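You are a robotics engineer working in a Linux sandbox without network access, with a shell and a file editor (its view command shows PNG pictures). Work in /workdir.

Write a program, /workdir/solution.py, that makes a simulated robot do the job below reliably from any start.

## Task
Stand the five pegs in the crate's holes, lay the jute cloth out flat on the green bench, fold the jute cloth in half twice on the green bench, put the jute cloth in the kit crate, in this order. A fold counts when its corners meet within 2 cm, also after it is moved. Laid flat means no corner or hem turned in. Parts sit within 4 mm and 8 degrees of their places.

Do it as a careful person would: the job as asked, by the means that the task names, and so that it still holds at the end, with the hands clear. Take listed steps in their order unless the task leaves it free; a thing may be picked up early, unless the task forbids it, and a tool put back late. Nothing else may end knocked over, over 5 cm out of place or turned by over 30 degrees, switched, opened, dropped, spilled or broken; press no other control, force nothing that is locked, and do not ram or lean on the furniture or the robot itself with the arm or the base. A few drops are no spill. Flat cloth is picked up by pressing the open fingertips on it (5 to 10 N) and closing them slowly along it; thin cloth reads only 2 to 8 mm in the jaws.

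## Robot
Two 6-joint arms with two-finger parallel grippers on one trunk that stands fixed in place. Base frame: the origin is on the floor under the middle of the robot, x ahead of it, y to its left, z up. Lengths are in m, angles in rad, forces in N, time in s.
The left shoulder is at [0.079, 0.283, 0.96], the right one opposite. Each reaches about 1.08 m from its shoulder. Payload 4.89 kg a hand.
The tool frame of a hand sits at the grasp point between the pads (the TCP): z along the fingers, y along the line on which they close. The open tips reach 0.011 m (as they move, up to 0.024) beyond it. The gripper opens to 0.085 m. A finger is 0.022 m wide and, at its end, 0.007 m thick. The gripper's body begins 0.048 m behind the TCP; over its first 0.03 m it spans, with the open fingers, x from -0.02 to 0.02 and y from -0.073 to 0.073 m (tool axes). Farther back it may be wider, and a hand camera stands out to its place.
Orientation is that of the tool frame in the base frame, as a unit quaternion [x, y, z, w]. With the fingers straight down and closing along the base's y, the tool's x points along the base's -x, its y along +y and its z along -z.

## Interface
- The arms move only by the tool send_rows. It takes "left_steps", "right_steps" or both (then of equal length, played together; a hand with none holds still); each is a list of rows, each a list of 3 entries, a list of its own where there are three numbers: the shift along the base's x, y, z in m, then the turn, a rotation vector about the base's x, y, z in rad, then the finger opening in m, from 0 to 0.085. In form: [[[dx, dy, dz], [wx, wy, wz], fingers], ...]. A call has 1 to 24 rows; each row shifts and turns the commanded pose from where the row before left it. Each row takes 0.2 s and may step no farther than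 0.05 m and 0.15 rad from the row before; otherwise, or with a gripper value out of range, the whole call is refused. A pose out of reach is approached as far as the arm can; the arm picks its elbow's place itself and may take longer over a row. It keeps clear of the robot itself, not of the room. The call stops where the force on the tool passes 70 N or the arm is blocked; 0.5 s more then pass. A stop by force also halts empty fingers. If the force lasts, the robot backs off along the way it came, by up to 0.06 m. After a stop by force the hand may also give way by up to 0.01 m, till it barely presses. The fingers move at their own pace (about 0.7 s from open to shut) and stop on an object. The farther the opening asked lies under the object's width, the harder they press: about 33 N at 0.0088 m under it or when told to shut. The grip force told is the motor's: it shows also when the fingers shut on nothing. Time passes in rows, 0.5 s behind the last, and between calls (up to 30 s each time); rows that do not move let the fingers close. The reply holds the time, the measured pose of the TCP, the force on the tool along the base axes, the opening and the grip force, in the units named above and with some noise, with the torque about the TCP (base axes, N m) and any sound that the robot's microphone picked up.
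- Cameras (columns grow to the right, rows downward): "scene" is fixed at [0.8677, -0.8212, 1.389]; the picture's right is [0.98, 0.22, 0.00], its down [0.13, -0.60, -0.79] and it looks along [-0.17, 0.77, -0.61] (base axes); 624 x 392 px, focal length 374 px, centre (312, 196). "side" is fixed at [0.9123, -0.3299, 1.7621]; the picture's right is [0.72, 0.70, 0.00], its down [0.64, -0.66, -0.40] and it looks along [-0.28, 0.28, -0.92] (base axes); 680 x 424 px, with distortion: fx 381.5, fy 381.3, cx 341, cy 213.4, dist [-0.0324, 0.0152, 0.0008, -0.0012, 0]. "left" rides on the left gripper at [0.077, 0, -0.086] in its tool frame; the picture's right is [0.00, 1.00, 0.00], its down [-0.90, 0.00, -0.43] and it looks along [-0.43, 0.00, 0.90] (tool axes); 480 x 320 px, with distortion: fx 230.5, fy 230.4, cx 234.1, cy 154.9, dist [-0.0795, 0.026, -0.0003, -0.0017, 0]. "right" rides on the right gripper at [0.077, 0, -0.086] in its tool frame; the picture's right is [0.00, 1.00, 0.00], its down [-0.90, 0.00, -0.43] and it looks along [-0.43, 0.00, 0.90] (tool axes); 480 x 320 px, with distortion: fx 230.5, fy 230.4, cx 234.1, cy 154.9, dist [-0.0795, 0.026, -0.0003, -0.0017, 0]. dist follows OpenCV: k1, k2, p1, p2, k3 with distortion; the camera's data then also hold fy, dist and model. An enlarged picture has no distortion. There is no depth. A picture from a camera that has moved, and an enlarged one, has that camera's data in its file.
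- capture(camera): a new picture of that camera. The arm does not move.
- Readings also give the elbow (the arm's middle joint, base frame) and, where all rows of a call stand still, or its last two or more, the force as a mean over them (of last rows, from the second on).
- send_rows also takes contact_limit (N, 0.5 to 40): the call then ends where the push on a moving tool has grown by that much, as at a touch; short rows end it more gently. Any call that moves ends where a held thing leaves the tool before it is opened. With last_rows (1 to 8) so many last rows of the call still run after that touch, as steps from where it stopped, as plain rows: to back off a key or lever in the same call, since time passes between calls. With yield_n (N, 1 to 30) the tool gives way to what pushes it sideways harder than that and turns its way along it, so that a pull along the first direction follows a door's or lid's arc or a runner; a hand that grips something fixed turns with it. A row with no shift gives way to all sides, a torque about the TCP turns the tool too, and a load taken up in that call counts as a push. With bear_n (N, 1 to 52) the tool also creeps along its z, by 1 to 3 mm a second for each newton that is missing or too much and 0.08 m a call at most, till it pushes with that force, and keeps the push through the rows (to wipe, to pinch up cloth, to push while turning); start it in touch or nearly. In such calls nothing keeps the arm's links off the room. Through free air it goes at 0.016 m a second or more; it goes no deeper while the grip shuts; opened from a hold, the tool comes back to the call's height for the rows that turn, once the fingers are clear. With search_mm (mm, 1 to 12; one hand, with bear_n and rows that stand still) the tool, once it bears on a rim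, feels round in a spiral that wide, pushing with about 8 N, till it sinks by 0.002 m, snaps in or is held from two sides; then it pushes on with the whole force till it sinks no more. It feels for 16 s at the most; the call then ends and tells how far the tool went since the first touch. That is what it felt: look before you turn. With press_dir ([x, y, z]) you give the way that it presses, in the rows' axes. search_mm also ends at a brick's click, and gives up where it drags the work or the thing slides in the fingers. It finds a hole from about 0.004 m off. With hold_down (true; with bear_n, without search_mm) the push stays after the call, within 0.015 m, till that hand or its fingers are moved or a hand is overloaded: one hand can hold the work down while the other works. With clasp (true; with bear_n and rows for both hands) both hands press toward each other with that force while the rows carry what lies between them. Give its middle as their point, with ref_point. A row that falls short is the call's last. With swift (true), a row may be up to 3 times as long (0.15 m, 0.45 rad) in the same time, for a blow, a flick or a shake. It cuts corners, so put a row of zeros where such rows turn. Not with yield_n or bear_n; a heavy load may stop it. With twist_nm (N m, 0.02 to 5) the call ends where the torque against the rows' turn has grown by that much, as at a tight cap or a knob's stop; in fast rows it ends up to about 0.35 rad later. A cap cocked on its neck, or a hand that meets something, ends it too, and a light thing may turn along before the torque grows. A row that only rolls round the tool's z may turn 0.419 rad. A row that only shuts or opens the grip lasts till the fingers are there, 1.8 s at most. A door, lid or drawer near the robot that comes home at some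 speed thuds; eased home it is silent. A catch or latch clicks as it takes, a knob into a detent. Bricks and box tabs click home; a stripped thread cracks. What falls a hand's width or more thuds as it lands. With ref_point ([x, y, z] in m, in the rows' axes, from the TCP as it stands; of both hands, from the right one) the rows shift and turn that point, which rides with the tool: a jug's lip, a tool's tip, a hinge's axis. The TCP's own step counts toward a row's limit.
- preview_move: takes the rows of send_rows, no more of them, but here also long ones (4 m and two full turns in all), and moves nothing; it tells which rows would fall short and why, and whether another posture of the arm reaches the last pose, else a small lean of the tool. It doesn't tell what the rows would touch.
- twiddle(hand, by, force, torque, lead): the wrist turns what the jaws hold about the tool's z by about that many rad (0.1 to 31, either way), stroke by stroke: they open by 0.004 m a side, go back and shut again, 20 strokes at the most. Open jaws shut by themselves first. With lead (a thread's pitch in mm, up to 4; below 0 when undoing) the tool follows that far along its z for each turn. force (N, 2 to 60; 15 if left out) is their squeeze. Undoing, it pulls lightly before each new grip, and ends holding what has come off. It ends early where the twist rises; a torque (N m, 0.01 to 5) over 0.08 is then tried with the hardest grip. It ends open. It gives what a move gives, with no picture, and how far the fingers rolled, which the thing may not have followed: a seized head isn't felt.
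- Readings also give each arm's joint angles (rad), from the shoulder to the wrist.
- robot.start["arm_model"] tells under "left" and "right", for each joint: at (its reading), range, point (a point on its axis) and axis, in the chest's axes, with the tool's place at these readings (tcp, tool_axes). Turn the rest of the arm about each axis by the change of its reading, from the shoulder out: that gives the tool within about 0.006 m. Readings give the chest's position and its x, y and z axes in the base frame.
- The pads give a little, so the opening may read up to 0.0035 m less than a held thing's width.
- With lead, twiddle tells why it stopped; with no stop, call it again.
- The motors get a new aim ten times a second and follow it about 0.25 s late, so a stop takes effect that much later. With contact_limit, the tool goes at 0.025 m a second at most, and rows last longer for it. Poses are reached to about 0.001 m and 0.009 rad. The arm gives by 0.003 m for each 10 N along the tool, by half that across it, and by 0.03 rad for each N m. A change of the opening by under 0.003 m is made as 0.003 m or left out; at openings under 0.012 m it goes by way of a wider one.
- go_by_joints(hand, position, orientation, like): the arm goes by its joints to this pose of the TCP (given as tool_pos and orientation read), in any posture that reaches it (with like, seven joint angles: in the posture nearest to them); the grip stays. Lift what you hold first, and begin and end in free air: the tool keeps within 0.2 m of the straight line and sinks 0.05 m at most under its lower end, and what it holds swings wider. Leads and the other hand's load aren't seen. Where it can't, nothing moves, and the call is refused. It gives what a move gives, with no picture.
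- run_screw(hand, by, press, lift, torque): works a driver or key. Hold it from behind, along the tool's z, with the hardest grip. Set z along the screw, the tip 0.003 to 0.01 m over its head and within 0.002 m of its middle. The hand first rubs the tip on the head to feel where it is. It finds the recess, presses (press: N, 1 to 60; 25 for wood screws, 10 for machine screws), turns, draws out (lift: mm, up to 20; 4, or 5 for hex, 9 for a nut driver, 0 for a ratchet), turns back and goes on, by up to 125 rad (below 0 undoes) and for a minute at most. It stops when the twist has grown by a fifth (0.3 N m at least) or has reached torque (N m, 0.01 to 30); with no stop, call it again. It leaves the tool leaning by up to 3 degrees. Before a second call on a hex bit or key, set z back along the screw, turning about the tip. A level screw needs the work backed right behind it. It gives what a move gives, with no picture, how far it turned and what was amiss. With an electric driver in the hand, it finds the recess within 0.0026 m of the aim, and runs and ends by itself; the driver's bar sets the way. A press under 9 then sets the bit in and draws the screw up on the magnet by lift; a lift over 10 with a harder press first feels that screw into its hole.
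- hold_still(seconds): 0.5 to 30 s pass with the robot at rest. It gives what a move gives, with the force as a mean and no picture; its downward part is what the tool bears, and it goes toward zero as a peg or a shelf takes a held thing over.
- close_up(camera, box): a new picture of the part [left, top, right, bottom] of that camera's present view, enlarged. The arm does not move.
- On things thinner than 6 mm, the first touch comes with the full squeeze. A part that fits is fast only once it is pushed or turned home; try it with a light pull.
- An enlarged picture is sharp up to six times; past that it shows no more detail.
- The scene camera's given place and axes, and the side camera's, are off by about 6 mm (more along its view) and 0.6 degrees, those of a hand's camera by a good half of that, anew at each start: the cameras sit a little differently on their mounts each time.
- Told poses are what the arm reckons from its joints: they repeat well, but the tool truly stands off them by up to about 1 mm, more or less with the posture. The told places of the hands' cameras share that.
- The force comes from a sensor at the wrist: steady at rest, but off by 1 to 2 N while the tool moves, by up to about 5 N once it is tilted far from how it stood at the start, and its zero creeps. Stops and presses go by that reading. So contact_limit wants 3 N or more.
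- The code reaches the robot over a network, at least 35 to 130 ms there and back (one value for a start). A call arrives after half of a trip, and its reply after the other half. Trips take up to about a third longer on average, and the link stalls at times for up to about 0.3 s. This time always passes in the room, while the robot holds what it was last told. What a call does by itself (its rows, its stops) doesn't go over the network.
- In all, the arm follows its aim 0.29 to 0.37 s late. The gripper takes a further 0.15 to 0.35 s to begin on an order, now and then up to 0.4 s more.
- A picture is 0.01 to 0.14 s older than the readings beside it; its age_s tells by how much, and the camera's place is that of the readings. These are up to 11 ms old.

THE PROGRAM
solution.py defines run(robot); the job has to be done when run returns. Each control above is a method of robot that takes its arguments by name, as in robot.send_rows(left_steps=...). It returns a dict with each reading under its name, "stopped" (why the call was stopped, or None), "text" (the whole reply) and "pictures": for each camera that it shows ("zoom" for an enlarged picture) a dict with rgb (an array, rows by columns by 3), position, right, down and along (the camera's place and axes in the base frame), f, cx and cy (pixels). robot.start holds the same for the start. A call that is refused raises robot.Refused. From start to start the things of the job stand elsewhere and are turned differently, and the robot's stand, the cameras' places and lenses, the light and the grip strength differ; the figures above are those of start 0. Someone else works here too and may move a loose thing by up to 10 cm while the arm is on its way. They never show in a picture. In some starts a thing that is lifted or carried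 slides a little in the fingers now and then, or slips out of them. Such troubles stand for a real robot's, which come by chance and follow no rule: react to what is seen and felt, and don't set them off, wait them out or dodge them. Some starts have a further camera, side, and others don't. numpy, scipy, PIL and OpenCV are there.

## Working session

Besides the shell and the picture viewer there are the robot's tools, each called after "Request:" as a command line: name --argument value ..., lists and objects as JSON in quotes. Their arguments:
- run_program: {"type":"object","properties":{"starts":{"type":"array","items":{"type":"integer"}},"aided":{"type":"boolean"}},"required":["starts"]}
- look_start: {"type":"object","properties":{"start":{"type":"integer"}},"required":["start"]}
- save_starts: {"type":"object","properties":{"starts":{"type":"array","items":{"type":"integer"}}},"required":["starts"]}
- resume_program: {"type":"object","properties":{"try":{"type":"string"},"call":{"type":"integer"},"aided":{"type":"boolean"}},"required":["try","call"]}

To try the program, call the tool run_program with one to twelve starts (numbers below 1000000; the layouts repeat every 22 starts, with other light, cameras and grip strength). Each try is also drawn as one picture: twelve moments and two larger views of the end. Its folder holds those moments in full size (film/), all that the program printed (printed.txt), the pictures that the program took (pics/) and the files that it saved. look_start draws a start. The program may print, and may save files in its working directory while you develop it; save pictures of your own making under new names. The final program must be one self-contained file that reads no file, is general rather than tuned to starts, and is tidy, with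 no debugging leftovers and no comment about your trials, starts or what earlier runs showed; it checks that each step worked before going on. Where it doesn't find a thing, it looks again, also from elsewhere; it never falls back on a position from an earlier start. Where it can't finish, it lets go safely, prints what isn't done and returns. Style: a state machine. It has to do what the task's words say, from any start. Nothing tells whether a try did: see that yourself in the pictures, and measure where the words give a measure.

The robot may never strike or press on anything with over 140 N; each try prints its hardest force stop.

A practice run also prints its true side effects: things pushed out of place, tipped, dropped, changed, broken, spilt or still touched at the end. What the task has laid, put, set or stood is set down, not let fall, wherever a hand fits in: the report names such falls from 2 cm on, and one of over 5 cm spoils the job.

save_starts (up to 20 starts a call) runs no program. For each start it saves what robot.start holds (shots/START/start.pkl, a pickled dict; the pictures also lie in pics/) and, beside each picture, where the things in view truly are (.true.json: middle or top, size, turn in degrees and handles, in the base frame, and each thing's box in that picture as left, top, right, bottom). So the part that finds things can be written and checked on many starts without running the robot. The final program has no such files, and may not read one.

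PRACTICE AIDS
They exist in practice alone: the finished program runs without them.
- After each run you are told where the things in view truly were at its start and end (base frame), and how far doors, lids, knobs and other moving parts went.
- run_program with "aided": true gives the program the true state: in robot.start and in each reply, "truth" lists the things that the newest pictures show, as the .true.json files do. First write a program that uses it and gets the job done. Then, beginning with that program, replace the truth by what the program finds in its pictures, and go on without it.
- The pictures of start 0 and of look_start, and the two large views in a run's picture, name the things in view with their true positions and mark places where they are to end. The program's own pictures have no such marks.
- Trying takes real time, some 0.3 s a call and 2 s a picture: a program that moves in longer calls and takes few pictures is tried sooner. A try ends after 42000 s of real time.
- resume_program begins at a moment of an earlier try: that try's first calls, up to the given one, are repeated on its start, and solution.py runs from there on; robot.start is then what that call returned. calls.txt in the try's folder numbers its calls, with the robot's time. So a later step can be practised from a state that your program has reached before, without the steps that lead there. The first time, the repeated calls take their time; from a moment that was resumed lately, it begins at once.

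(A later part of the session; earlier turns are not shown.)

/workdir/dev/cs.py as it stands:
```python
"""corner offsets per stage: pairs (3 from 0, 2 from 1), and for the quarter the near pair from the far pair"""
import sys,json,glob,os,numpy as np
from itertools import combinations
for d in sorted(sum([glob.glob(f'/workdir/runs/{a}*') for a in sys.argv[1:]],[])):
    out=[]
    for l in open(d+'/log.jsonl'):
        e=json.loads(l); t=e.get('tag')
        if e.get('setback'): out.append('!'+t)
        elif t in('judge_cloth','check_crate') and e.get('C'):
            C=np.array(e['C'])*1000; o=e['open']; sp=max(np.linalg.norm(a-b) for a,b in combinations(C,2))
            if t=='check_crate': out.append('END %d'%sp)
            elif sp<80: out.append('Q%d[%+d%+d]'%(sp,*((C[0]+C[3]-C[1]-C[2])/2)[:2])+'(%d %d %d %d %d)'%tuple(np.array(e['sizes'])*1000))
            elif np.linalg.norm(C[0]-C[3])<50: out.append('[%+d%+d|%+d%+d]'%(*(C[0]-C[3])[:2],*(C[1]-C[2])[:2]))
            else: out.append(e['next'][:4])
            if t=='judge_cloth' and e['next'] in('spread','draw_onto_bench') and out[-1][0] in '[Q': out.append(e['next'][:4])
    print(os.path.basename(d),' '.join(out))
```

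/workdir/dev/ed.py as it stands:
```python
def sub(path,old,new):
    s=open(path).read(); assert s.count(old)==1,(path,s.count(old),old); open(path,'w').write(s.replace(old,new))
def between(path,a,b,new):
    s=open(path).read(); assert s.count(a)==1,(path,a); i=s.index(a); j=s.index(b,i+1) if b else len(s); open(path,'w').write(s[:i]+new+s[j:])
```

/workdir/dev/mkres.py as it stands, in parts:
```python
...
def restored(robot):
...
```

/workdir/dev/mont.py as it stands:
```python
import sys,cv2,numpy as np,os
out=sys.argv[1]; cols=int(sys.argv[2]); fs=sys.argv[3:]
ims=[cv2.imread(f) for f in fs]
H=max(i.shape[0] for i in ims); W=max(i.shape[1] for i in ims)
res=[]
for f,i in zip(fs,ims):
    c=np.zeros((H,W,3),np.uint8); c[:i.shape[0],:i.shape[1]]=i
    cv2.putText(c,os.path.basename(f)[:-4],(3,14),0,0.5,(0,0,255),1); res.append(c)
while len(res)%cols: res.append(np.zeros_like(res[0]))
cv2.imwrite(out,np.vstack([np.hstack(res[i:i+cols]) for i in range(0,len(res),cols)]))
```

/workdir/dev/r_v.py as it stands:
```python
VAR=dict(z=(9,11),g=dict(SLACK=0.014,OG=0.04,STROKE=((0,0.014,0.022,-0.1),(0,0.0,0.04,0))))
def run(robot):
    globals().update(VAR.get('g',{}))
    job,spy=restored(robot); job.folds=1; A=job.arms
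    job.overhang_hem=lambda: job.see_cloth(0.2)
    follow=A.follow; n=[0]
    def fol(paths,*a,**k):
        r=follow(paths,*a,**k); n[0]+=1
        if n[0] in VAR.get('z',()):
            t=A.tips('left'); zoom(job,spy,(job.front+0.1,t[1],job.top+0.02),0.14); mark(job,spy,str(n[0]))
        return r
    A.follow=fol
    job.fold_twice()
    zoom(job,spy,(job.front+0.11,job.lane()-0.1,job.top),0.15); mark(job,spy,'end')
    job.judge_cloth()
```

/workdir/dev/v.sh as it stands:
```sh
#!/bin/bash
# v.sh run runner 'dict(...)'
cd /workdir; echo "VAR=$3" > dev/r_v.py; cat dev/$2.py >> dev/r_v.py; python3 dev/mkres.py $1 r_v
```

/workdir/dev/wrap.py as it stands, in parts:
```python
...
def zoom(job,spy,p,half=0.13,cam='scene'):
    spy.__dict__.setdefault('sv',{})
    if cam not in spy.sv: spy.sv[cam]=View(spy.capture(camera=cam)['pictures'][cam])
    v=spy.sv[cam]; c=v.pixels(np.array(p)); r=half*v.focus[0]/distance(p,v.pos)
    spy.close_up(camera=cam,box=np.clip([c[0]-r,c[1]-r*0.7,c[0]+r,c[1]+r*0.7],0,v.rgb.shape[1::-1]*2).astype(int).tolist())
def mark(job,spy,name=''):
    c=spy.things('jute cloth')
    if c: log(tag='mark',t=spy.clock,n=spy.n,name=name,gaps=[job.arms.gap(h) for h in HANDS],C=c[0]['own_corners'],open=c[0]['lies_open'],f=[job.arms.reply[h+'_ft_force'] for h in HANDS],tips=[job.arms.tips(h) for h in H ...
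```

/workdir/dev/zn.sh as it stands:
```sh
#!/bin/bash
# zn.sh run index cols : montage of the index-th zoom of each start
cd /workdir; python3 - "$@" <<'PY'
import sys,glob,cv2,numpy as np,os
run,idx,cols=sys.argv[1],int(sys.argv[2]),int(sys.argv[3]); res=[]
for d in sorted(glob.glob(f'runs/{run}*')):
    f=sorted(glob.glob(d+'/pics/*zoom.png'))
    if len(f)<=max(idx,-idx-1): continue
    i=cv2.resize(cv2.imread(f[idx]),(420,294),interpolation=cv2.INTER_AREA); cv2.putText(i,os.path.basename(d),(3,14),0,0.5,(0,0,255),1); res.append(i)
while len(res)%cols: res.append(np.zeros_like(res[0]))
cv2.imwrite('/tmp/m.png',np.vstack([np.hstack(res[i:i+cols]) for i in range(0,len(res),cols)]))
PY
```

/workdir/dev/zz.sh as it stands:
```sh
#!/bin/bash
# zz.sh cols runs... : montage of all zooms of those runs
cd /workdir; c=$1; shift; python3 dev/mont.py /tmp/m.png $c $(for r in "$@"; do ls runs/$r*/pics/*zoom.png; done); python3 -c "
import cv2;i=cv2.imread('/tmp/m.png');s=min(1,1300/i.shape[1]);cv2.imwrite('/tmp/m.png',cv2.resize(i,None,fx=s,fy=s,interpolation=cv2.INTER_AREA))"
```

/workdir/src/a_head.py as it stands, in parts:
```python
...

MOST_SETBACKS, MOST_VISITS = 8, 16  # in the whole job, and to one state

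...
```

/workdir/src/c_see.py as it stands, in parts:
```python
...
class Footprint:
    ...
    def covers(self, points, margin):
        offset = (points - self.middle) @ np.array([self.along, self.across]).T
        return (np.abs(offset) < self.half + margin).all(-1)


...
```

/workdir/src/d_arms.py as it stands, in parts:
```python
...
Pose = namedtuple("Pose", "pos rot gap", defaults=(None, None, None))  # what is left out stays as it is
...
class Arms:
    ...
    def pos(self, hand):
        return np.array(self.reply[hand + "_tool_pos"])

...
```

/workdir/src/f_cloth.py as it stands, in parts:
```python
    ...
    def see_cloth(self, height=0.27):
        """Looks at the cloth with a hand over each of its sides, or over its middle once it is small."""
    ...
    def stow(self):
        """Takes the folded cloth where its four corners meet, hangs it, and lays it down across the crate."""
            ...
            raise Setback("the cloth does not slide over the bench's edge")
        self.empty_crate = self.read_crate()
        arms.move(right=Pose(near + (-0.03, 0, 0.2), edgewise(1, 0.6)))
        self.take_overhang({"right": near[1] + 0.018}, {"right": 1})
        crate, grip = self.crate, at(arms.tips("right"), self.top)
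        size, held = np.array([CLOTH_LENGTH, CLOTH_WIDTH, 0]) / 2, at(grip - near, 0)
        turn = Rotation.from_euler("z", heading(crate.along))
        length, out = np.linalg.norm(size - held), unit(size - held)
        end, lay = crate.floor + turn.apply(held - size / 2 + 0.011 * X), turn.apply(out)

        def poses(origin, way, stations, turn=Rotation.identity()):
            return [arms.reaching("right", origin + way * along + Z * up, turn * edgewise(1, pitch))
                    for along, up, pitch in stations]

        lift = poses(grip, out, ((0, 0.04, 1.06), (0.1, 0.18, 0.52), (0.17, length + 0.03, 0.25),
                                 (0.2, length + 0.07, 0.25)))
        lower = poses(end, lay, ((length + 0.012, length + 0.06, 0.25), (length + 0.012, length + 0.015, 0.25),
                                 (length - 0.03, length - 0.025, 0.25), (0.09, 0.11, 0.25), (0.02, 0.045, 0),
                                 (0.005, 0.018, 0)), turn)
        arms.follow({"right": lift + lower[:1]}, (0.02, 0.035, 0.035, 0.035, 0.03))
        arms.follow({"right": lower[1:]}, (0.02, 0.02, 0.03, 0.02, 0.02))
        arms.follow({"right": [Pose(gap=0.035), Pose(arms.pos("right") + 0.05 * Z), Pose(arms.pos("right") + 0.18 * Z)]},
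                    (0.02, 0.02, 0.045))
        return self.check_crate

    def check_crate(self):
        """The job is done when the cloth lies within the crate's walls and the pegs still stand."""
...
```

Request:
run_program --starts '[58,61,67,68,71,74,75,78,81,82,87,72]' --aided true

```text
start 58: the program ran to its end; ended at 425 s after 244 calls; force stops 0; side effects: none; picture: runs/064_start58/film.png
truly, at the start (base frame, m): ground peg middle [0.74, 0.243, 0.798], turned -95.0 degrees; ground peg middle [0.78, 0.288, 0.798], turned -95.0 degrees; ground peg middle [0.812, 0.237, 0.798], turned -95.0 degrees; ground peg middle [0.852, 0.282, 0.798], turned -95.0 degrees; ground peg middle [0.884, 0.231, 0.798], turned -95.0 degrees; jute cloth middle [0.746, -0.001, 0.743], its own corners [[0.603, 0.159, 0.741], [0.603, -0.185, 0.742], [0.635, -0.084, 0.742], [0.745, 0.069, 0.743]], 54% lying open; green bench top [0.86, -0.01, 0.74], turned -90.0 degrees; kit crate top [0.839, -0.37, 0.745], turned -90.0 degrees; peg block middle [0.816, 0.264, 0.757], turned -95.0 degrees; kit crate middle [0.82, -0.37, 0.76], turned -90.0 degrees
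truly, at the end (base frame, m): ground peg middle [0.673, -0.466, 0.798], turned 100.0 degrees; ground peg middle [0.673, -0.322, 0.798], turned 97.0 degrees; ground peg middle [0.673, -0.418, 0.798], turned 101.0 degrees; ground peg middle [0.675, -0.275, 0.798], turned 96.0 degrees; ground peg middle [0.673, -0.37, 0.798], turned 101.0 degrees; jute cloth middle [0.824, -0.362, 0.75], its own corners [[0.741, -0.458, 0.752], [0.721, -0.448, 0.746], [0.721, -0.447, 0.748], [0.723, -0.448, 0.749]], 25% lying open; green bench top [0.86, -0.01, 0.74], turned -90.0 degrees; kit crate top [0.836, -0.37, 0.745], turned -90.0 degrees; kit crate middle [0.816, -0.37, 0.76], turned -90.0 degrees; peg block middle [0.816, 0.264, 0.757], turned -95.0 degrees

start 61: the program ran to its end; ended at 416 s after 244 calls; force stops 0; side effects: none; picture: runs/064_start61/film.png
truly, at the start (base frame, m): ground peg middle [0.707, 0.3, 0.798], turned -76.0 degrees; ground peg middle [0.73, 0.355, 0.798], turned -76.0 degrees; ground peg middle [0.776, 0.317, 0.798], turned -76.0 degrees; ground peg middle [0.8, 0.373, 0.798], turned -76.0 degrees; ground peg middle [0.846, 0.335, 0.798], turned -76.0 degrees; jute cloth middle [0.798, 0.032, 0.743], its own corners [[0.654, 0.192, 0.741], [0.655, -0.152, 0.742], [0.686, -0.051, 0.742], [0.797, 0.102, 0.743]], 55% lying open; green bench top [0.86, 0.04, 0.74], turned -90.0 degrees; kit crate top [0.839, -0.32, 0.745], turned -90.0 degrees; kit crate middle [0.82, -0.32, 0.76], turned -90.0 degrees; peg block middle [0.771, 0.344, 0.757], turned -76.0 degrees
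truly, at the end (base frame, m): ground peg middle [0.677, -0.417, 0.798], turned 114.0 degrees; ground peg middle [0.676, -0.274, 0.798], turned 108.0 degrees; ground peg middle [0.677, -0.369, 0.798], turned 111.0 degrees; ground peg middle [0.677, -0.225, 0.798], turned 107.0 degrees; ground peg middle [0.677, -0.321, 0.798], turned 109.0 degrees; jute cloth middle [0.82, -0.311, 0.75], its own corners [[0.732, -0.409, 0.753], [0.721, -0.402, 0.746], [0.721, -0.402, 0.748], [0.731, -0.401, 0.749]], 26% lying open; green bench top [0.86, 0.04, 0.74], turned -90.0 degrees; kit crate top [0.838, -0.32, 0.745], turned -90.0 degrees; kit crate middle [0.818, -0.32, 0.76], turned -90.0 degrees; peg block middle [0.771, 0.344, 0.757], turned -76.0 degrees

start 67: the program ran to its end; ended at 441 s after 256 calls; force stops 0; side effects: none; picture: runs/064_start67/film.png
truly, at the start (base frame, m): ground peg middle [0.729, 0.13, 0.798], turned -68.0 degrees; ground peg middle [0.744, 0.188, 0.798], turned -68.0 degrees; ground peg middle [0.796, 0.157, 0.798], turned -68.0 degrees; ground peg middle [0.811, 0.215, 0.798], turned -68.0 degrees; ground peg middle [0.863, 0.184, 0.798], turned -68.0 degrees; jute cloth middle [0.834, -0.111, 0.743], its own corners [[0.655, 0.008, 0.741], [0.742, -0.325, 0.742], [0.747, -0.22, 0.742], [0.814, -0.041, 0.744]], 56% lying open; green bench top [0.91, -0.11, 0.74], turned -90.0 degrees; kit crate top [0.889, -0.47, 0.745], turned -90.0 degrees; peg block middle [0.787, 0.182, 0.757], turned -68.0 degrees
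truly, at the end (base frame, m): ground peg middle [0.73, -0.566, 0.798], turned 135.0 degrees; ground peg middle [0.729, -0.47, 0.798], turned 132.0 degrees; ground peg middle [0.729, -0.519, 0.798], turned 133.0 degrees; ground peg middle [0.729, -0.375, 0.798], turned 130.0 degrees; ground peg middle [0.729, -0.423, 0.798], turned 131.0 degrees; jute cloth middle [0.876, -0.47, 0.75], its own corners [[0.788, -0.563, 0.755], [0.775, -0.559, 0.746], [0.776, -0.557, 0.748], [0.783, -0.547, 0.753]], 26% lying open; green bench top [0.91, -0.11, 0.74], turned -90.0 degrees; kit crate top [0.89, -0.47, 0.745], turned -90.0 degrees; kit crate middle [0.871, -0.47, 0.76], turned -90.0 degrees; peg block middle [0.787, 0.182, 0.757], turned -68.0 degrees

start 68: the program ran to its end; ended at 422 s after 244 calls; force stops 0; side effects: none; picture: runs/064_start68/film.png
truly, at the start (base frame, m): ground peg middle [0.718, 0.284, 0.798], turned -72.0 degrees; ground peg middle [0.737, 0.34, 0.798], turned -72.0 degrees; ground peg middle [0.786, 0.306, 0.798], turned -72.0 degrees; ground peg middle [0.806, 0.363, 0.798], turned -72.0 degrees; ground peg middle [0.855, 0.328, 0.798], turned -72.0 degrees; jute cloth middle [0.778, -0.016, 0.744], its own corners [[0.634, 0.144, 0.741], [0.635, -0.2, 0.742], [0.666, -0.099, 0.742], [0.775, 0.054, 0.743]], 55% lying open; green bench top [0.86, -0.01, 0.74], turned -90.0 degrees; kit crate top [0.839, -0.37, 0.745], turned -90.0 degrees; peg block middle [0.779, 0.332, 0.757], turned -72.0 degrees; kit crate middle [0.82, -0.37, 0.76], turned -90.0 degrees
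truly, at the end (base frame, m): ground peg middle [0.677, -0.467, 0.798], turned 123.0 degrees; ground peg middle [0.677, -0.37, 0.798], turned 114.0 degrees; ground peg middle [0.677, -0.418, 0.798], turned 116.0 degrees; ground peg middle [0.677, -0.274, 0.798], turned 111.0 degrees; ground peg middle [0.676, -0.322, 0.798], turned 114.0 degrees; jute cloth middle [0.828, -0.371, 0.75], its own corners [[0.727, -0.456, 0.752], [0.721, -0.448, 0.746], [0.721, -0.448, 0.748], [0.72, -0.453, 0.749]], 25% lying open; green bench top [0.86, -0.01, 0.74], turned -90.0 degrees; kit crate top [0.838, -0.37, 0.745], turned -90.0 degrees; kit crate middle [0.818, -0.37, 0.76], turned -90.0 degrees; peg block middle [0.779, 0.332, 0.757], turned -72.0 degrees

start 71: the program ran to its end; ended at 425 s after 245 calls; force stops 0; side effects: none; picture: runs/064_start71/film.png
truly, at the start (base frame, m): ground peg middle [0.826, 0.277, 0.798], turned -58.0 degrees; ground peg middle [0.83, 0.336, 0.798], turned -58.0 degrees; ground peg middle [0.887, 0.315, 0.798], turned -58.0 degrees; ground peg middle [0.891, 0.375, 0.798], turned -58.0 degrees; ground peg middle [0.947, 0.354, 0.798], turned -58.0 degrees; jute cloth middle [0.862, -0.003, 0.744], its own corners [[0.682, 0.116, 0.741], [0.769, -0.217, 0.742], [0.774, -0.111, 0.742], [0.843, 0.064, 0.743]], 56% lying open; green bench top [0.86, -0.01, 0.74], turned -90.0 degrees; kit crate top [0.839, -0.37, 0.745], turned -90.0 degrees; kit crate middle [0.82, -0.37, 0.76], turned -90.0 degrees
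truly, at the end (base frame, m): ground peg middle [0.678, -0.466, 0.798], turned 134.0 degrees; ground peg middle [0.678, -0.418, 0.798], turned 130.0 degrees; ground peg middle [0.678, -0.37, 0.798], turned 130.0 degrees; ground peg middle [0.676, -0.322, 0.798], turned 128.0 degrees; ground peg middle [0.678, -0.273, 0.798], turned 127.0 degrees; jute cloth middle [0.826, -0.375, 0.753], its own corners [[0.742, -0.46, 0.752], [0.718, -0.448, 0.746], [0.717, -0.447, 0.747], [0.717, -0.444, 0.749]], 24% lying open; green bench top [0.86, -0.01, 0.74], turned -90.0 degrees; kit crate top [0.839, -0.37, 0.745], turned -90.0 degrees; kit crate middle [0.819, -0.37, 0.76], turned -90.0 degrees; peg block middle [0.874, 0.338, 0.757], turned -58.0 degrees

start 74: the program ran to its end; ended at 407 s after 244 calls; force stops 0; side effects: none; picture: runs/064_start74/film.png
truly, at the start (base frame, m): ground peg middle [0.704, 0.307, 0.798], turned -78.0 degrees; ground peg middle [0.729, 0.361, 0.798], turned -78.0 degrees; ground peg middle [0.774, 0.322, 0.798], turned -78.0 degrees; ground peg middle [0.799, 0.377, 0.798], turned -78.0 degrees; ground peg middle [0.844, 0.337, 0.798], turned -78.0 degrees; jute cloth middle [0.816, 0.126, 0.743], its own corners [[0.658, 0.272, 0.741], [0.693, -0.07, 0.742], [0.714, 0.032, 0.742], [0.806, 0.196, 0.743]], 55% lying open; green bench top [0.86, 0.09, 0.74], turned -90.0 degrees; kit crate top [0.839, -0.27, 0.745], turned -90.0 degrees; kit crate middle [0.82, -0.27, 0.76], turned -90.0 degrees; peg block middle [0.77, 0.348, 0.757], turned -78.0 degrees
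truly, at the end (base frame, m): ground peg middle [0.679, -0.366, 0.798], turned 111.0 degrees; ground peg middle [0.679, -0.222, 0.798], turned 108.0 degrees; ground peg middle [0.679, -0.318, 0.798], turned 109.0 degrees; ground peg middle [0.679, -0.174, 0.798], turned 105.0 degrees; ground peg middle [0.679, -0.27, 0.798], turned 108.0 degrees; jute cloth middle [0.826, -0.263, 0.75], its own corners [[0.731, -0.359, 0.752], [0.725, -0.354, 0.746], [0.726, -0.352, 0.748], [0.732, -0.35, 0.749]], 26% lying open; green bench top [0.86, 0.09, 0.74], turned -90.0 degrees; kit crate top [0.84, -0.27, 0.745], turned -90.0 degrees; kit crate middle [0.821, -0.27, 0.76], turned -90.0 degrees; peg block middle [0.766, 0.335, 0.757], turned -73.0 degrees

start 75: the program ran to its end; ended at 436 s after 244 calls; force stops 0; side effects: none; picture: runs/064_start75/film.png
truly, at the start (base frame, m): ground peg middle [0.807, 0.277, 0.798], turned -63.0 degrees; ground peg middle [0.818, 0.336, 0.798], turned -63.0 degrees; ground peg middle [0.872, 0.309, 0.798], turned -63.0 degrees; ground peg middle [0.882, 0.368, 0.798], turned -63.0 degrees; ground peg middle [0.936, 0.341, 0.798], turned -63.0 degrees; jute cloth middle [0.826, 0.1, 0.744], its own corners [[0.692, 0.269, 0.742], [0.674, -0.075, 0.742], [0.71, 0.023, 0.742], [0.827, 0.17, 0.743]], 55% lying open; green bench top [0.86, 0.04, 0.74], turned -90.0 degrees; kit crate top [0.839, -0.32, 0.745], turned -90.0 degrees; peg block middle [0.861, 0.334, 0.757], turned -63.0 degrees; kit crate middle [0.82, -0.32, 0.76], turned -90.0 degrees
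truly, at the end (base frame, m): ground peg middle [0.677, -0.416, 0.798], turned 130.0 degrees; ground peg middle [0.677, -0.32, 0.798], turned 123.0 degrees; ground peg middle [0.677, -0.368, 0.798], turned 126.0 degrees; ground peg middle [0.677, -0.273, 0.798], turned 122.0 degrees; ground peg middle [0.677, -0.224, 0.798], turned 125.0 degrees; jute cloth middle [0.82, -0.311, 0.75], its own corners [[0.73, -0.409, 0.753], [0.721, -0.4, 0.746], [0.722, -0.399, 0.748], [0.729, -0.399, 0.749]], 26% lying open; green bench top [0.86, 0.04, 0.74], turned -90.0 degrees; kit crate top [0.838, -0.32, 0.745], turned -90.0 degrees; kit crate middle [0.818, -0.32, 0.76], turned -90.0 degrees; peg block middle [0.861, 0.334, 0.757], turned -63.0 degrees

start 78: the program ran to its end; ended at 412 s after 245 calls; force stops 0; side effects: none; picture: runs/064_start78/film.png
truly, at the start (base frame, m): ground peg middle [0.817, 0.242, 0.798], turned -97.0 degrees; ground peg middle [0.859, 0.285, 0.798], turned -97.0 degrees; ground peg middle [0.889, 0.233, 0.798], turned -97.0 degrees; ground peg middle [0.931, 0.276, 0.798], turned -97.0 degrees; ground peg middle [0.96, 0.224, 0.798], turned -97.0 degrees; jute cloth middle [0.861, -0.03, 0.743], its own corners [[0.694, 0.107, 0.741], [0.747, -0.233, 0.742], [0.763, -0.129, 0.742], [0.847, 0.04, 0.743]], 55% lying open; green bench top [0.86, -0.01, 0.74], turned -90.0 degrees; kit crate top [0.839, -0.37, 0.745], turned -90.0 degrees; kit crate middle [0.82, -0.37, 0.76], turned -90.0 degrees; peg block middle [0.894, 0.259, 0.757], turned -97.0 degrees
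truly, at the end (base frame, m): ground peg middle [0.675, -0.466, 0.798], turned 98.0 degrees; ground peg middle [0.675, -0.37, 0.798], turned 94.0 degrees; ground peg middle [0.676, -0.419, 0.798], turned 96.0 degrees; ground peg middle [0.676, -0.274, 0.798], turned 94.0 degrees; ground peg middle [0.675, -0.322, 0.798], turned 96.0 degrees; jute cloth middle [0.824, -0.364, 0.75], its own corners [[0.727, -0.457, 0.753], [0.723, -0.45, 0.746], [0.723, -0.45, 0.748], [0.726, -0.451, 0.749]], 25% lying open; green bench top [0.86, -0.01, 0.74], turned -90.0 degrees; kit crate top [0.838, -0.37, 0.745], turned -90.0 degrees; kit crate middle [0.819, -0.37, 0.76], turned -90.0 degrees; peg block middle [0.894, 0.259, 0.757], turned -97.0 degrees

start 81: the program ran to its end; ended at 406 s after 244 calls; force stops 0; side effects: none; picture: runs/064_start81/film.png
truly, at the start (base frame, m): ground peg middle [0.672, 0.214, 0.798], turned -54.0 degrees; ground peg middle [0.673, 0.274, 0.798], turned -54.0 degrees; ground peg middle [0.73, 0.256, 0.798], turned -54.0 degrees; ground peg middle [0.731, 0.316, 0.798], turned -54.0 degrees; ground peg middle [0.789, 0.298, 0.798], turned -54.0 degrees; jute cloth middle [0.811, 0.038, 0.744], its own corners [[0.633, 0.159, 0.741], [0.718, -0.175, 0.742], [0.724, -0.069, 0.742], [0.791, 0.107, 0.743]], 56% lying open; green bench top [0.86, -0.01, 0.74], turned -90.0 degrees; kit crate top [0.839, -0.37, 0.745], turned -90.0 degrees; peg block middle [0.716, 0.279, 0.757], turned -54.0 degrees; kit crate middle [0.82, -0.37, 0.76], turned -90.0 degrees
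truly, at the end (base frame, m): ground peg middle [0.678, -0.466, 0.798], turned 144.0 degrees; ground peg middle [0.678, -0.371, 0.798], turned 139.0 degrees; ground peg middle [0.676, -0.419, 0.798], turned 140.0 degrees; ground peg middle [0.678, -0.274, 0.798], turned 135.0 degrees; ground peg middle [0.677, -0.323, 0.798], turned 136.0 degrees; jute cloth middle [0.823, -0.365, 0.75], its own corners [[0.728, -0.456, 0.755], [0.723, -0.455, 0.746], [0.722, -0.453, 0.748], [0.728, -0.448, 0.749]], 25% lying open; green bench top [0.86, -0.01, 0.74], turned -90.0 degrees; kit crate top [0.839, -0.371, 0.745], turned -90.0 degrees; kit crate middle [0.819, -0.371, 0.76], turned -90.0 degrees; peg block middle [0.716, 0.279, 0.757], turned -54.0 degrees

start 82: the program ran to its end; ended at 413 s after 245 calls; force stops 0; side effects: none; picture: runs/064_start82/film.png
truly, at the start (base frame, m): ground peg middle [0.802, 0.238, 0.798], turned -88.0 degrees; ground peg middle [0.836, 0.287, 0.798], turned -88.0 degrees; ground peg middle [0.874, 0.241, 0.798], turned -88.0 degrees; ground peg middle [0.908, 0.29, 0.798], turned -88.0 degrees; ground peg middle [0.946, 0.244, 0.798], turned -88.0 degrees; jute cloth middle [0.839, -0.001, 0.743], its own corners [[0.734, 0.187, 0.741], [0.658, -0.149, 0.742], [0.712, -0.057, 0.742], [0.854, 0.068, 0.743]], 56% lying open; green bench top [0.86, -0.01, 0.74], turned -90.0 degrees; kit crate top [0.839, -0.37, 0.745], turned -90.0 degrees; peg block middle [0.875, 0.268, 0.757], turned -88.0 degrees; kit crate middle [0.82, -0.37, 0.76], turned -90.0 degrees
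truly, at the end (base frame, m): ground peg middle [0.678, -0.466, 0.798], turned 105.0 degrees; ground peg middle [0.678, -0.371, 0.798], turned 103.0 degrees; ground peg middle [0.678, -0.419, 0.798], turned 106.0 degrees; ground peg middle [0.678, -0.275, 0.798], turned 102.0 degrees; ground peg middle [0.676, -0.322, 0.798], turned 105.0 degrees; jute cloth middle [0.821, -0.362, 0.75], its own corners [[0.734, -0.461, 0.753], [0.722, -0.456, 0.746], [0.723, -0.456, 0.748], [0.733, -0.453, 0.751]], 26% lying open; green bench top [0.86, -0.01, 0.74], turned -90.0 degrees; kit crate top [0.838, -0.37, 0.745], turned -90.0 degrees; kit crate middle [0.819, -0.37, 0.76], turned -90.0 degrees; peg block middle [0.875, 0.268, 0.757], turned -88.0 degrees

start 87: the program ran to its end; ended at 413 s after 244 calls; force stops 0; side effects: none; picture: runs/064_start87/film.png
truly, at the start (base frame, m): ground peg middle [0.624, 0.374, 0.798], turned -95.0 degrees; ground peg middle [0.663, 0.419, 0.798], turned -95.0 degrees; ground peg middle [0.695, 0.368, 0.798], turned -95.0 degrees; ground peg middle [0.735, 0.413, 0.798], turned -95.0 degrees; ground peg middle [0.767, 0.362, 0.798], turned -95.0 degrees; jute cloth middle [0.831, 0.135, 0.744], its own corners [[0.669, 0.278, 0.741], [0.71, -0.063, 0.742], [0.73, 0.039, 0.742], [0.821, 0.203, 0.743]], 55% lying open; green bench top [0.86, 0.09, 0.74], turned -90.0 degrees; kit crate top [0.839, -0.27, 0.745], turned -90.0 degrees; peg block middle [0.699, 0.395, 0.757], turned -95.0 degrees; kit crate middle [0.82, -0.27, 0.76], turned -90.0 degrees
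truly, at the end (base frame, m): ground peg middle [0.68, -0.271, 0.798], turned 90.0 degrees; ground peg middle [0.68, -0.174, 0.798], turned 85.0 degrees; ground peg middle [0.68, -0.318, 0.798], turned 90.0 degrees; ground peg middle [0.68, -0.222, 0.798], turned 84.0 degrees; ground peg middle [0.68, -0.367, 0.798], turned 90.0 degrees; jute cloth middle [0.83, -0.268, 0.75], its own corners [[0.729, -0.356, 0.752], [0.724, -0.348, 0.746], [0.722, -0.346, 0.747], [0.724, -0.35, 0.75]], 26% lying open; green bench top [0.86, 0.09, 0.74], turned -90.0 degrees; kit crate top [0.841, -0.27, 0.745], turned -90.0 degrees; kit crate middle [0.821, -0.27, 0.76], turned -90.0 degrees; peg block middle [0.699, 0.395, 0.757], turned -95.0 degrees

start 72: the program ran to its end; ended at 462 s after 282 calls; force stops 0; side effects: none; picture: runs/064_start72/film.png
truly, at the start (base frame, m): ground peg middle [0.727, 0.25, 0.798], turned -82.0 degrees; ground peg middle [0.756, 0.302, 0.798], turned -82.0 degrees; ground peg middle [0.798, 0.26, 0.798], turned -82.0 degrees; ground peg middle [0.827, 0.312, 0.798], turned -82.0 degrees; ground peg middle [0.869, 0.27, 0.798], turned -82.0 degrees; jute cloth middle [0.789, -0.07, 0.744], its own corners [[0.647, 0.092, 0.741], [0.644, -0.252, 0.742], [0.676, -0.152, 0.742], [0.788, -0.001, 0.743]], 55% lying open; green bench top [0.86, -0.06, 0.74], turned -90.0 degrees; kit crate top [0.839, -0.42, 0.745], turned -90.0 degrees; peg block middle [0.796, 0.286, 0.757], turned -82.0 degrees; kit crate middle [0.82, -0.42, 0.76], turned -90.0 degrees
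truly, at the end (base frame, m): ground peg middle [0.675, -0.517, 0.798], turned 111.0 degrees; ground peg middle [0.675, -0.42, 0.798], turned 105.0 degrees; ground peg middle [0.677, -0.325, 0.798], turned 116.0 degrees; ground peg middle [0.677, -0.373, 0.798], turned 105.0 degrees; ground peg middle [0.677, -0.469, 0.798], turned 105.0 degrees; jute cloth middle [0.829, -0.413, 0.75], its own corners [[0.733, -0.51, 0.753], [0.733, -0.503, 0.746], [0.731, -0.502, 0.747], [0.733, -0.505, 0.748]], 26% lying open; green bench top [0.86, -0.06, 0.74], turned -90.0 degrees; kit crate top [0.839, -0.42, 0.745], turned -90.0 degrees; kit crate middle [0.819, -0.421, 0.76], turned -90.0 degrees; peg block middle [0.796, 0.286, 0.757], turned -82.0 degrees
pass_peg: the left hand lost its hold
```

```bash
cd /workdir && python3 dev/cs.py 064; dev/zn.sh 064 0 4
```

```text
064_start58 spre fold [-1+0|+1+0] Q11[+0-2](226 212 171 180 6) draw Q8[+0-2](229 215 173 180 5) END 23
064_start61 spre fold [-2+0|+3+0] Q12[+3-1](227 212 168 180 7) draw Q7[+4+0](231 217 171 180 7) END 14
064_start67 spre draw draw fold [+0+2|+3-2] Q15[+1+5](226 212 164 180 7) draw Q13[+2+5](228 217 166 181 5) END 16
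064_start68 spre fold [+2+3|+3-1] Q11[-5-1](229 211 170 182 8) draw Q9[-4-1](232 221 172 181 7) END 11
064_start71 spre fold [+0+3|+4-2] Q14[-5+5](228 213 164 183 9) draw Q12[-3+5](229 219 163 183 8) END 29
064_start72 !pass_peg spre fold [-1+2|+3-1] Q11[-2-2](226 212 169 182 8) draw Q8[-1-2](229 215 173 181 5) END 10
064_start74 spre fold [-3+2|+0-1] Q12[-2+2](224 214 167 180 8) draw Q9[+0+2](225 215 171 180 5) END 9
064_start75 spre fold [-1+1|+2-1] Q12[+1-2](227 212 170 180 7) draw Q9[+2-2](232 217 173 182 6) END 14
064_start78 spre fold [-2+0|+2+0] Q10[-1-1](226 212 170 180 7) draw Q7[+0-1](228 215 172 180 5) END 10
064_start81 spre fold [-2+1|+4-2] Q11[+0+5](225 211 168 178 7) draw Q10[+1+4](227 217 169 179 5) END 10
064_start82 spre fold [-3+3|+0+0] Q12[+5+2](227 213 165 179 7) draw Q10[+6+2](230 217 168 179 6) END 14
064_start87 spre fold [+1+2|+5-2] Q11[-3-2](230 212 168 178 7) draw Q9[-1-2](233 217 172 175 7) END 13
```

```bash
cd /workdir && for s in 58 71 61; do python3 dev/lg.py 064_start$s see_cloth take_overhang stow | tail -6 | cut -c1-130; done; dev/zn.sh 064 1 4; grep -n "" runs/064_start71/calls.txt | tail -22 | head -16 | tr '\n' ';'
```

```text
 393.2 n232 see_cloth gaps [85.1 85.1] crate [ 816. -370.] -90.0 near [ 552.1  -28.1  563.2 -198.3] far [ 780.7  -26.   777.7 -208
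            C [[562, -194, 744], [564, -188, 733], [562, -188, 737], [563, -186, 739]] open 0.26
 405.0 n237 take_overhang gaps [85.1  4.1] crate [ 816. -370.] -90.0
            C [[557, -196, 756], [560, -185, 752], [558, -185, 754], [559, -184, 754]] open 0.26
 419.9 n241 stow gaps [85.1 35.2] crate [ 816. -370.] -90.0
            C [[741, -458, 752], [721, -448, 746], [721, -447, 748], [723, -448, 749]] open 0.25
 396.3 n233 see_cloth gaps [85.1 85.1] crate [ 819. -370.] -90.0 near [ 558.4  -26.9  565.6 -189.9] far [ 787.7  -32.   780.7 -216
            C [[564, -185, 746], [570, -187, 737], [565, -184, 740], [562, -176, 741]] open 0.26
 407.8 n238 take_overhang gaps [85.1  5.3] crate [ 819. -370.] -90.0
            C [[562, -185, 754], [568, -186, 747], [562, -184, 750], [560, -175, 753]] open 0.26
 421.8 n242 stow gaps [85.1 35.3] crate [ 819. -370.] -90.0
            C [[742, -460, 752], [718, -448, 746], [717, -447, 747], [717, -444, 749]] open 0.24
 387.9 n232 see_cloth gaps [85.1 85.1] crate [ 818. -320.] -90.0 near [ 554.7   10.6  567.3 -157.5] far [ 785.4   15.1  779.4 -166
            C [[564, -154, 746], [564, -149, 735], [560, -149, 737], [567, -146, 741]] open 0.25
 399.2 n237 take_overhang gaps [85.1  4.9] crate [ 818. -320.] -90.0
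            C [[564, -156, 755], [563, -148, 752], [560, -148, 754], [566, -145, 753]] open 0.26
 412.8 n241 stow gaps [85.1 35.3] crate [ 818. -320.] -90.0
            C [[732, -409, 753], [721, -402, 746], [721, -402, 748], [731, -401, 749]] open 0.26
224:224 379.3 s send_rows;225:225 383.2 s send_rows;226:226 384.6 s send_rows;227:227 386.7 s send_rows;228:228 386.8 s capture;229:229 389.3 s send_rows;230:230 393.2 s send_rows;231:231 394.6 s send_rows;232:232 396.3 s send_rows;233:233 396.4 s capture;234:234 398.8 s send_rows;235:235 398.9 s capture;236:236 402.4 s send_rows;237:237 405.9 s send_rows;238:238 407.8 s send_rows;239:239 413.5 s send_rows;
```

View /tmp/m.png

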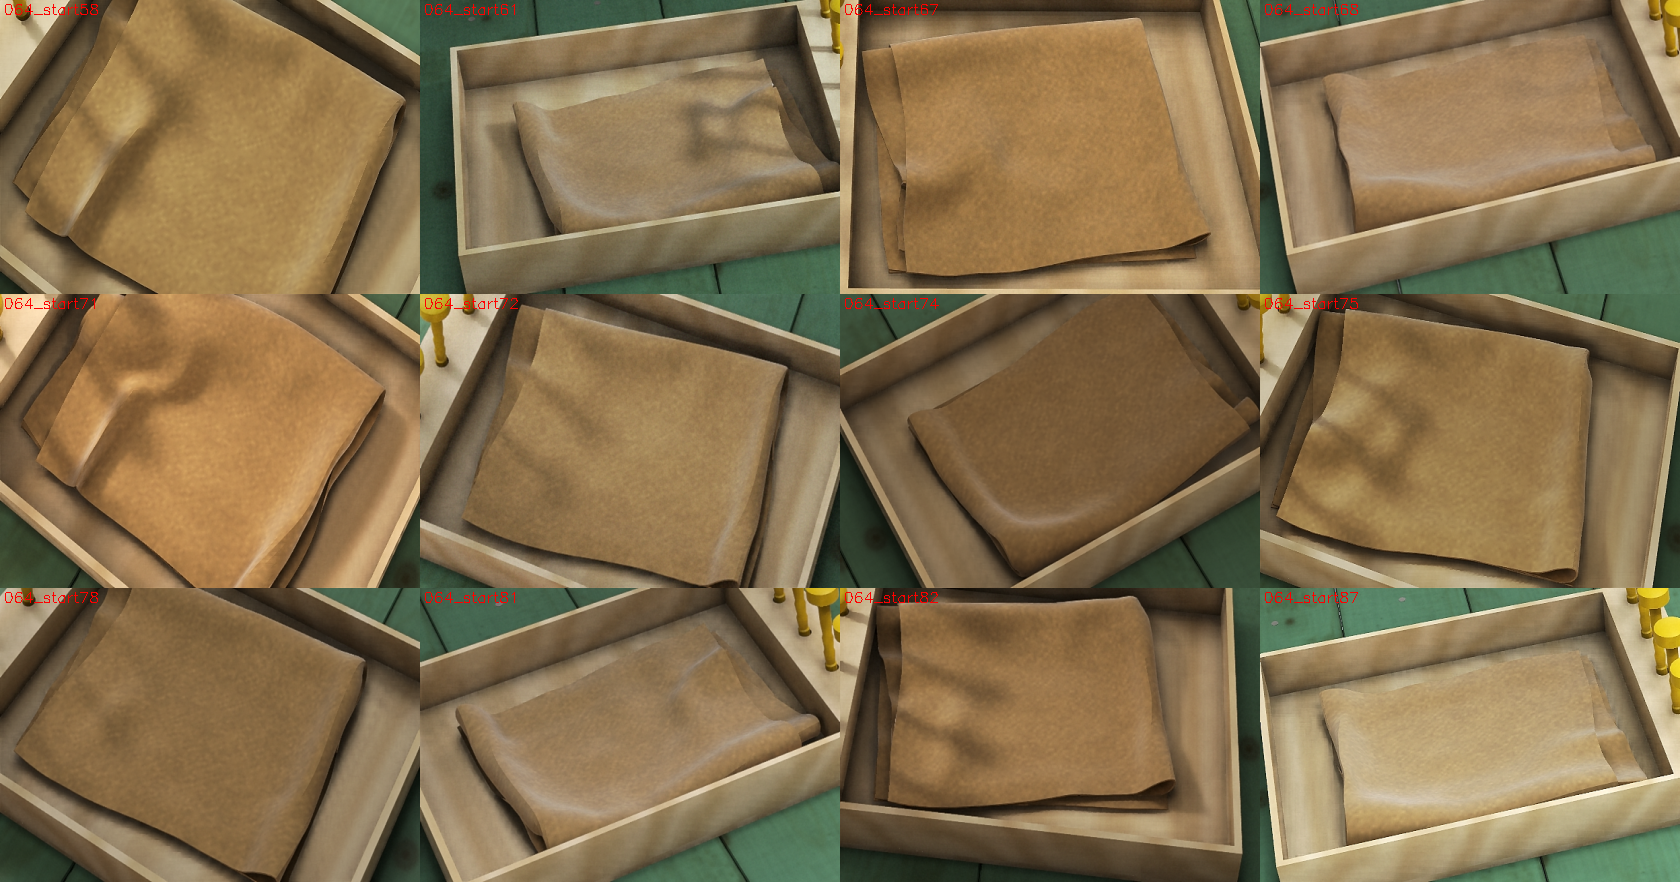

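```bash
cd /workdir && cat > dev/r_st.py <<'EOF'
def run(robot):
    globals().update(VAR.get('g',{}))
    job,spy=restored(robot); job.folds=2; A=job.arms
    follow=A.follow
    def z(): zoom(job,spy,job.crate.floor+(-0.07,-0.07,0.02),0.085); mark(job,spy)
    def fol(paths,*a,**k):
        p=paths.get('right',[])
        low=lambda q: q.pos is not None and job.crate.covers(q.pos,0) and q.pos[2]<job.top+0.11
        if VAR.get('z') and job.empty_crate is not None and len(paths)==1 and any(low(q) for q in p):
            st=np.broadcast_to(a[0],len(p))
            for leg in range(len(p)):
                follow({'right':[p[leg]]},st[leg])
                if A.pos('right')[2]<job.top+0.13: z()
            return
        return follow(paths,*a,**k)
    A.follow=fol
    job.see_cloth(); job.stow(); z(); job.check_crate()
EOF
dev/v.sh 064_start71 r_st 'dict(z=1)'
```

```text
(no output)
```

Request:
resume_program --try "064_start71" --call 228 --aided true

```text
start 71: the program ran to its end; ended at 432 s after 30 calls; force stops 0; side effects: none; picture: runs/065_start71/film.png
truly, at the start (base frame, m): ground peg middle [0.826, 0.277, 0.798], turned -58.0 degrees; ground peg middle [0.83, 0.336, 0.798], turned -58.0 degrees; ground peg middle [0.887, 0.315, 0.798], turned -58.0 degrees; ground peg middle [0.891, 0.375, 0.798], turned -58.0 degrees; ground peg middle [0.947, 0.354, 0.798], turned -58.0 degrees; jute cloth middle [0.862, -0.003, 0.744], its own corners [[0.682, 0.116, 0.741], [0.769, -0.217, 0.742], [0.774, -0.111, 0.742], [0.843, 0.064, 0.743]], 56% lying open; green bench top [0.86, -0.01, 0.74], turned -90.0 degrees; kit crate top [0.839, -0.37, 0.745], turned -90.0 degrees; kit crate middle [0.82, -0.37, 0.76], turned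 -90.0 degrees
truly, at the end (base frame, m): ground peg middle [0.678, -0.466, 0.798], turned 134.0 degrees; ground peg middle [0.678, -0.418, 0.798], turned 130.0 degrees; ground peg middle [0.678, -0.37, 0.798], turned 130.0 degrees; ground peg middle [0.676, -0.322, 0.798], turned 128.0 degrees; ground peg middle [0.678, -0.273, 0.798], turned 127.0 degrees; jute cloth middle [0.824, -0.369, 0.75], its own corners [[0.744, -0.461, 0.753], [0.724, -0.455, 0.746], [0.723, -0.455, 0.748], [0.722, -0.451, 0.749]], 26% lying open; green bench top [0.86, -0.01, 0.74], turned -90.0 degrees; kit crate top [0.839, -0.37, 0.745], turned -90.0 degrees; kit crate middle [0.819, -0.37, 0.76], turned -90.0 degrees; peg block middle [0.874, 0.338, 0.757], turned -58.0 degrees
```

```bash
cd /workdir && dev/zz.sh 3 065; python3 dev/lg.py 065_start71 mark | cut -c1-120
```

```text
 422.3 n 20 mark gaps [85.1  3.8]  tips [ 666.1  299.7 1008.5  776.6 -428.6  789.3] f [-0.6 -0.3  0.4 -0.2  0.4 -0.1]
            C [[778, -444, 814], [775, -444, 809], [776, -442, 815], [777, -433, 817]] open 0.23
 423.7 n 22 mark gaps [85.1  3.8]  tips [ 666.   299.8 1008.6  765.5 -437.2  763.8] f [-0.5  0.   0.1  0.8  0.2  2. ]
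            C [[766, -453, 788], [764, -453, 783], [764, -451, 789], [766, -442, 792]] open 0.24
 425.3 n 24 mark gaps [85.1 35.3]  tips [ 666.1  299.7 1008.5  765.1 -437.2  764.2] f [-0.6  0.2  0.3  0.   0.   0.1]
            C [[758, -462, 769], [749, -452, 778], [750, -449, 787], [753, -445, 788]] open 0.25
 426.8 n 26 mark gaps [85.1 35.3]  tips [ 666.1  299.7 1008.5  765.  -437.1  814.8] f [-0.5 -0.2  0.4 -0.2  0.4 -0.5]
            C [[744, -461, 753], [724, -455, 746], [723, -455, 748], [722, -451, 749]] open 0.26
 428.2 n 28 mark gaps [85.1 35.3]  tips [ 666.1  299.6 1008.5  766.  -438.   945.9] f [-0.2  0.   0.5  0.1 -0.2 -1.4]
            C [[744, -461, 753], [724, -455, 746], [723, -455, 748], [722, -451, 749]] open 0.26
```

View /tmp/m.png

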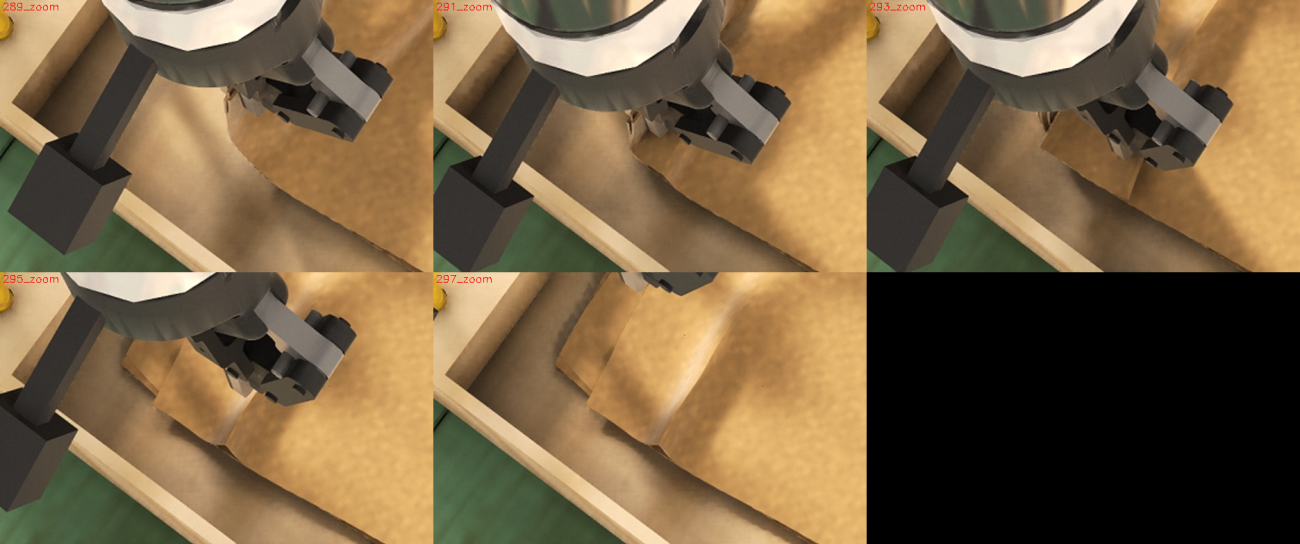

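```bash
cd /workdir && cat > /tmp/e.py <<'EOF'
import sys; sys.path.insert(0,'dev')
from ed import *
sub('src/f_cloth.py','''(0.09, 0.11, 0.25), (0.02, 0.045, 0),
                                 (0.005, 0.018, 0)), turn)''','''(0.09, 0.11, 0.25), *LAST), turn)''')
sub('src/f_cloth.py','size / 2 + 0.011 * X','size / 2 + SX * X')
sub('src/f_cloth.py','[Pose(gap=0.035), Pose(arms.pos("right") + 0.05 * Z)','[Pose(gap=OG), Pose(arms.pos("right") + 0.05 * Z)')
sub('src/a_head.py','MOST_SETBACKS, MOST','LAST, SX, OG = ((0.02, 0.045, 0), (0.005, 0.018, 0)), 0.011, 0.035\nMOST_SETBACKS, MOST')
EOF
python3 /tmp/e.py; dev/v.sh 064_start71 r_st 'dict(z=1,g=dict(LAST=((0.018,0.04,0.15),(-0.004,0.008,0.15)),SX=0.021,OG=0.035))'
```

```text
(no output)
```

Request:
resume_program --try "064_start71" --call 228 --aided true

```text
start 71: the program ran to its end; ended at 433 s after 30 calls; force stops 0; side effects: none; picture: runs/066_start71/film.png
truly, at the start (base frame, m): ground peg middle [0.826, 0.277, 0.798], turned -58.0 degrees; ground peg middle [0.83, 0.336, 0.798], turned -58.0 degrees; ground peg middle [0.887, 0.315, 0.798], turned -58.0 degrees; ground peg middle [0.891, 0.375, 0.798], turned -58.0 degrees; ground peg middle [0.947, 0.354, 0.798], turned -58.0 degrees; jute cloth middle [0.862, -0.003, 0.744], its own corners [[0.682, 0.116, 0.741], [0.769, -0.217, 0.742], [0.774, -0.111, 0.742], [0.843, 0.064, 0.743]], 56% lying open; green bench top [0.86, -0.01, 0.74], turned -90.0 degrees; kit crate top [0.839, -0.37, 0.745], turned -90.0 degrees; kit crate middle [0.82, -0.37, 0.76], turned -90.0 degrees
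truly, at the end (base frame, m): ground peg middle [0.678, -0.466, 0.798], turned 134.0 degrees; ground peg middle [0.678, -0.418, 0.798], turned 130.0 degrees; ground peg middle [0.678, -0.37, 0.798], turned 130.0 degrees; ground peg middle [0.676, -0.322, 0.798], turned 128.0 degrees; ground peg middle [0.678, -0.273, 0.798], turned 127.0 degrees; jute cloth middle [0.837, -0.375, 0.75], its own corners [[0.739, -0.462, 0.752], [0.738, -0.462, 0.746], [0.734, -0.459, 0.747], [0.733, -0.454, 0.749]], 26% lying open; green bench top [0.86, -0.01, 0.74], turned -90.0 degrees; kit crate top [0.839, -0.37, 0.745], turned -90.0 degrees; kit crate middle [0.819, -0.37, 0.76], turned -90.0 degrees; peg block middle [0.874, 0.338, 0.757], turned -58.0 degrees
```

```bash
cd /workdir && dev/zz.sh 3 066; python3 dev/lg.py 066_start71 mark | cut -c1-120
```

```text
 422.1 n 20 mark gaps [85.1  3.8]  tips [ 665.3  299.1 1008.5  785.4 -429.7  784.3] f [-0.6 -0.4  0.9  0.2 -0.1  0.3]
            C [[783, -444, 809], [781, -445, 802], [781, -443, 808], [781, -434, 811]] open 0.23
 423.4 n 22 mark gaps [85.1  4.9]  tips [ 665.1  299.2 1008.6  769.2 -444.4  757.5] f [ 0.  -0.3  0.8  1.6  1.8  9.3]
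            C [[766, -459, 782], [764, -459, 775], [764, -458, 781], [765, -448, 784]] open 0.24
 426.1 n 24 mark gaps [85.1 35.7]  tips [ 665.3  299.1 1008.5  769.4 -444.8  760.8] f [-0.5 -0.3  0.6  0.7 -0.3  0. ]
            C [[754, -460, 780], [751, -458, 772], [750, -456, 779], [753, -449, 782]] open 0.25
 427.5 n 26 mark gaps [85.1 35.7]  tips [ 665.3  299.  1008.5  767.4 -444.   802.6] f [-0.4 -0.4  1.   0.3 -0.5 -0.5]
            C [[739, -462, 752], [738, -462, 746], [734, -459, 747], [733, -454, 749]] open 0.26
 429.1 n 28 mark gaps [85.1 35.7]  tips [ 665.2  299.  1008.5  768.4 -444.5  938.8] f [-0.1 -0.4  0.7  0.2 -0.2 -1. ]
            C [[739, -462, 752], [738, -462, 746], [734, -459, 747], [733, -454, 749]] open 0.26
```

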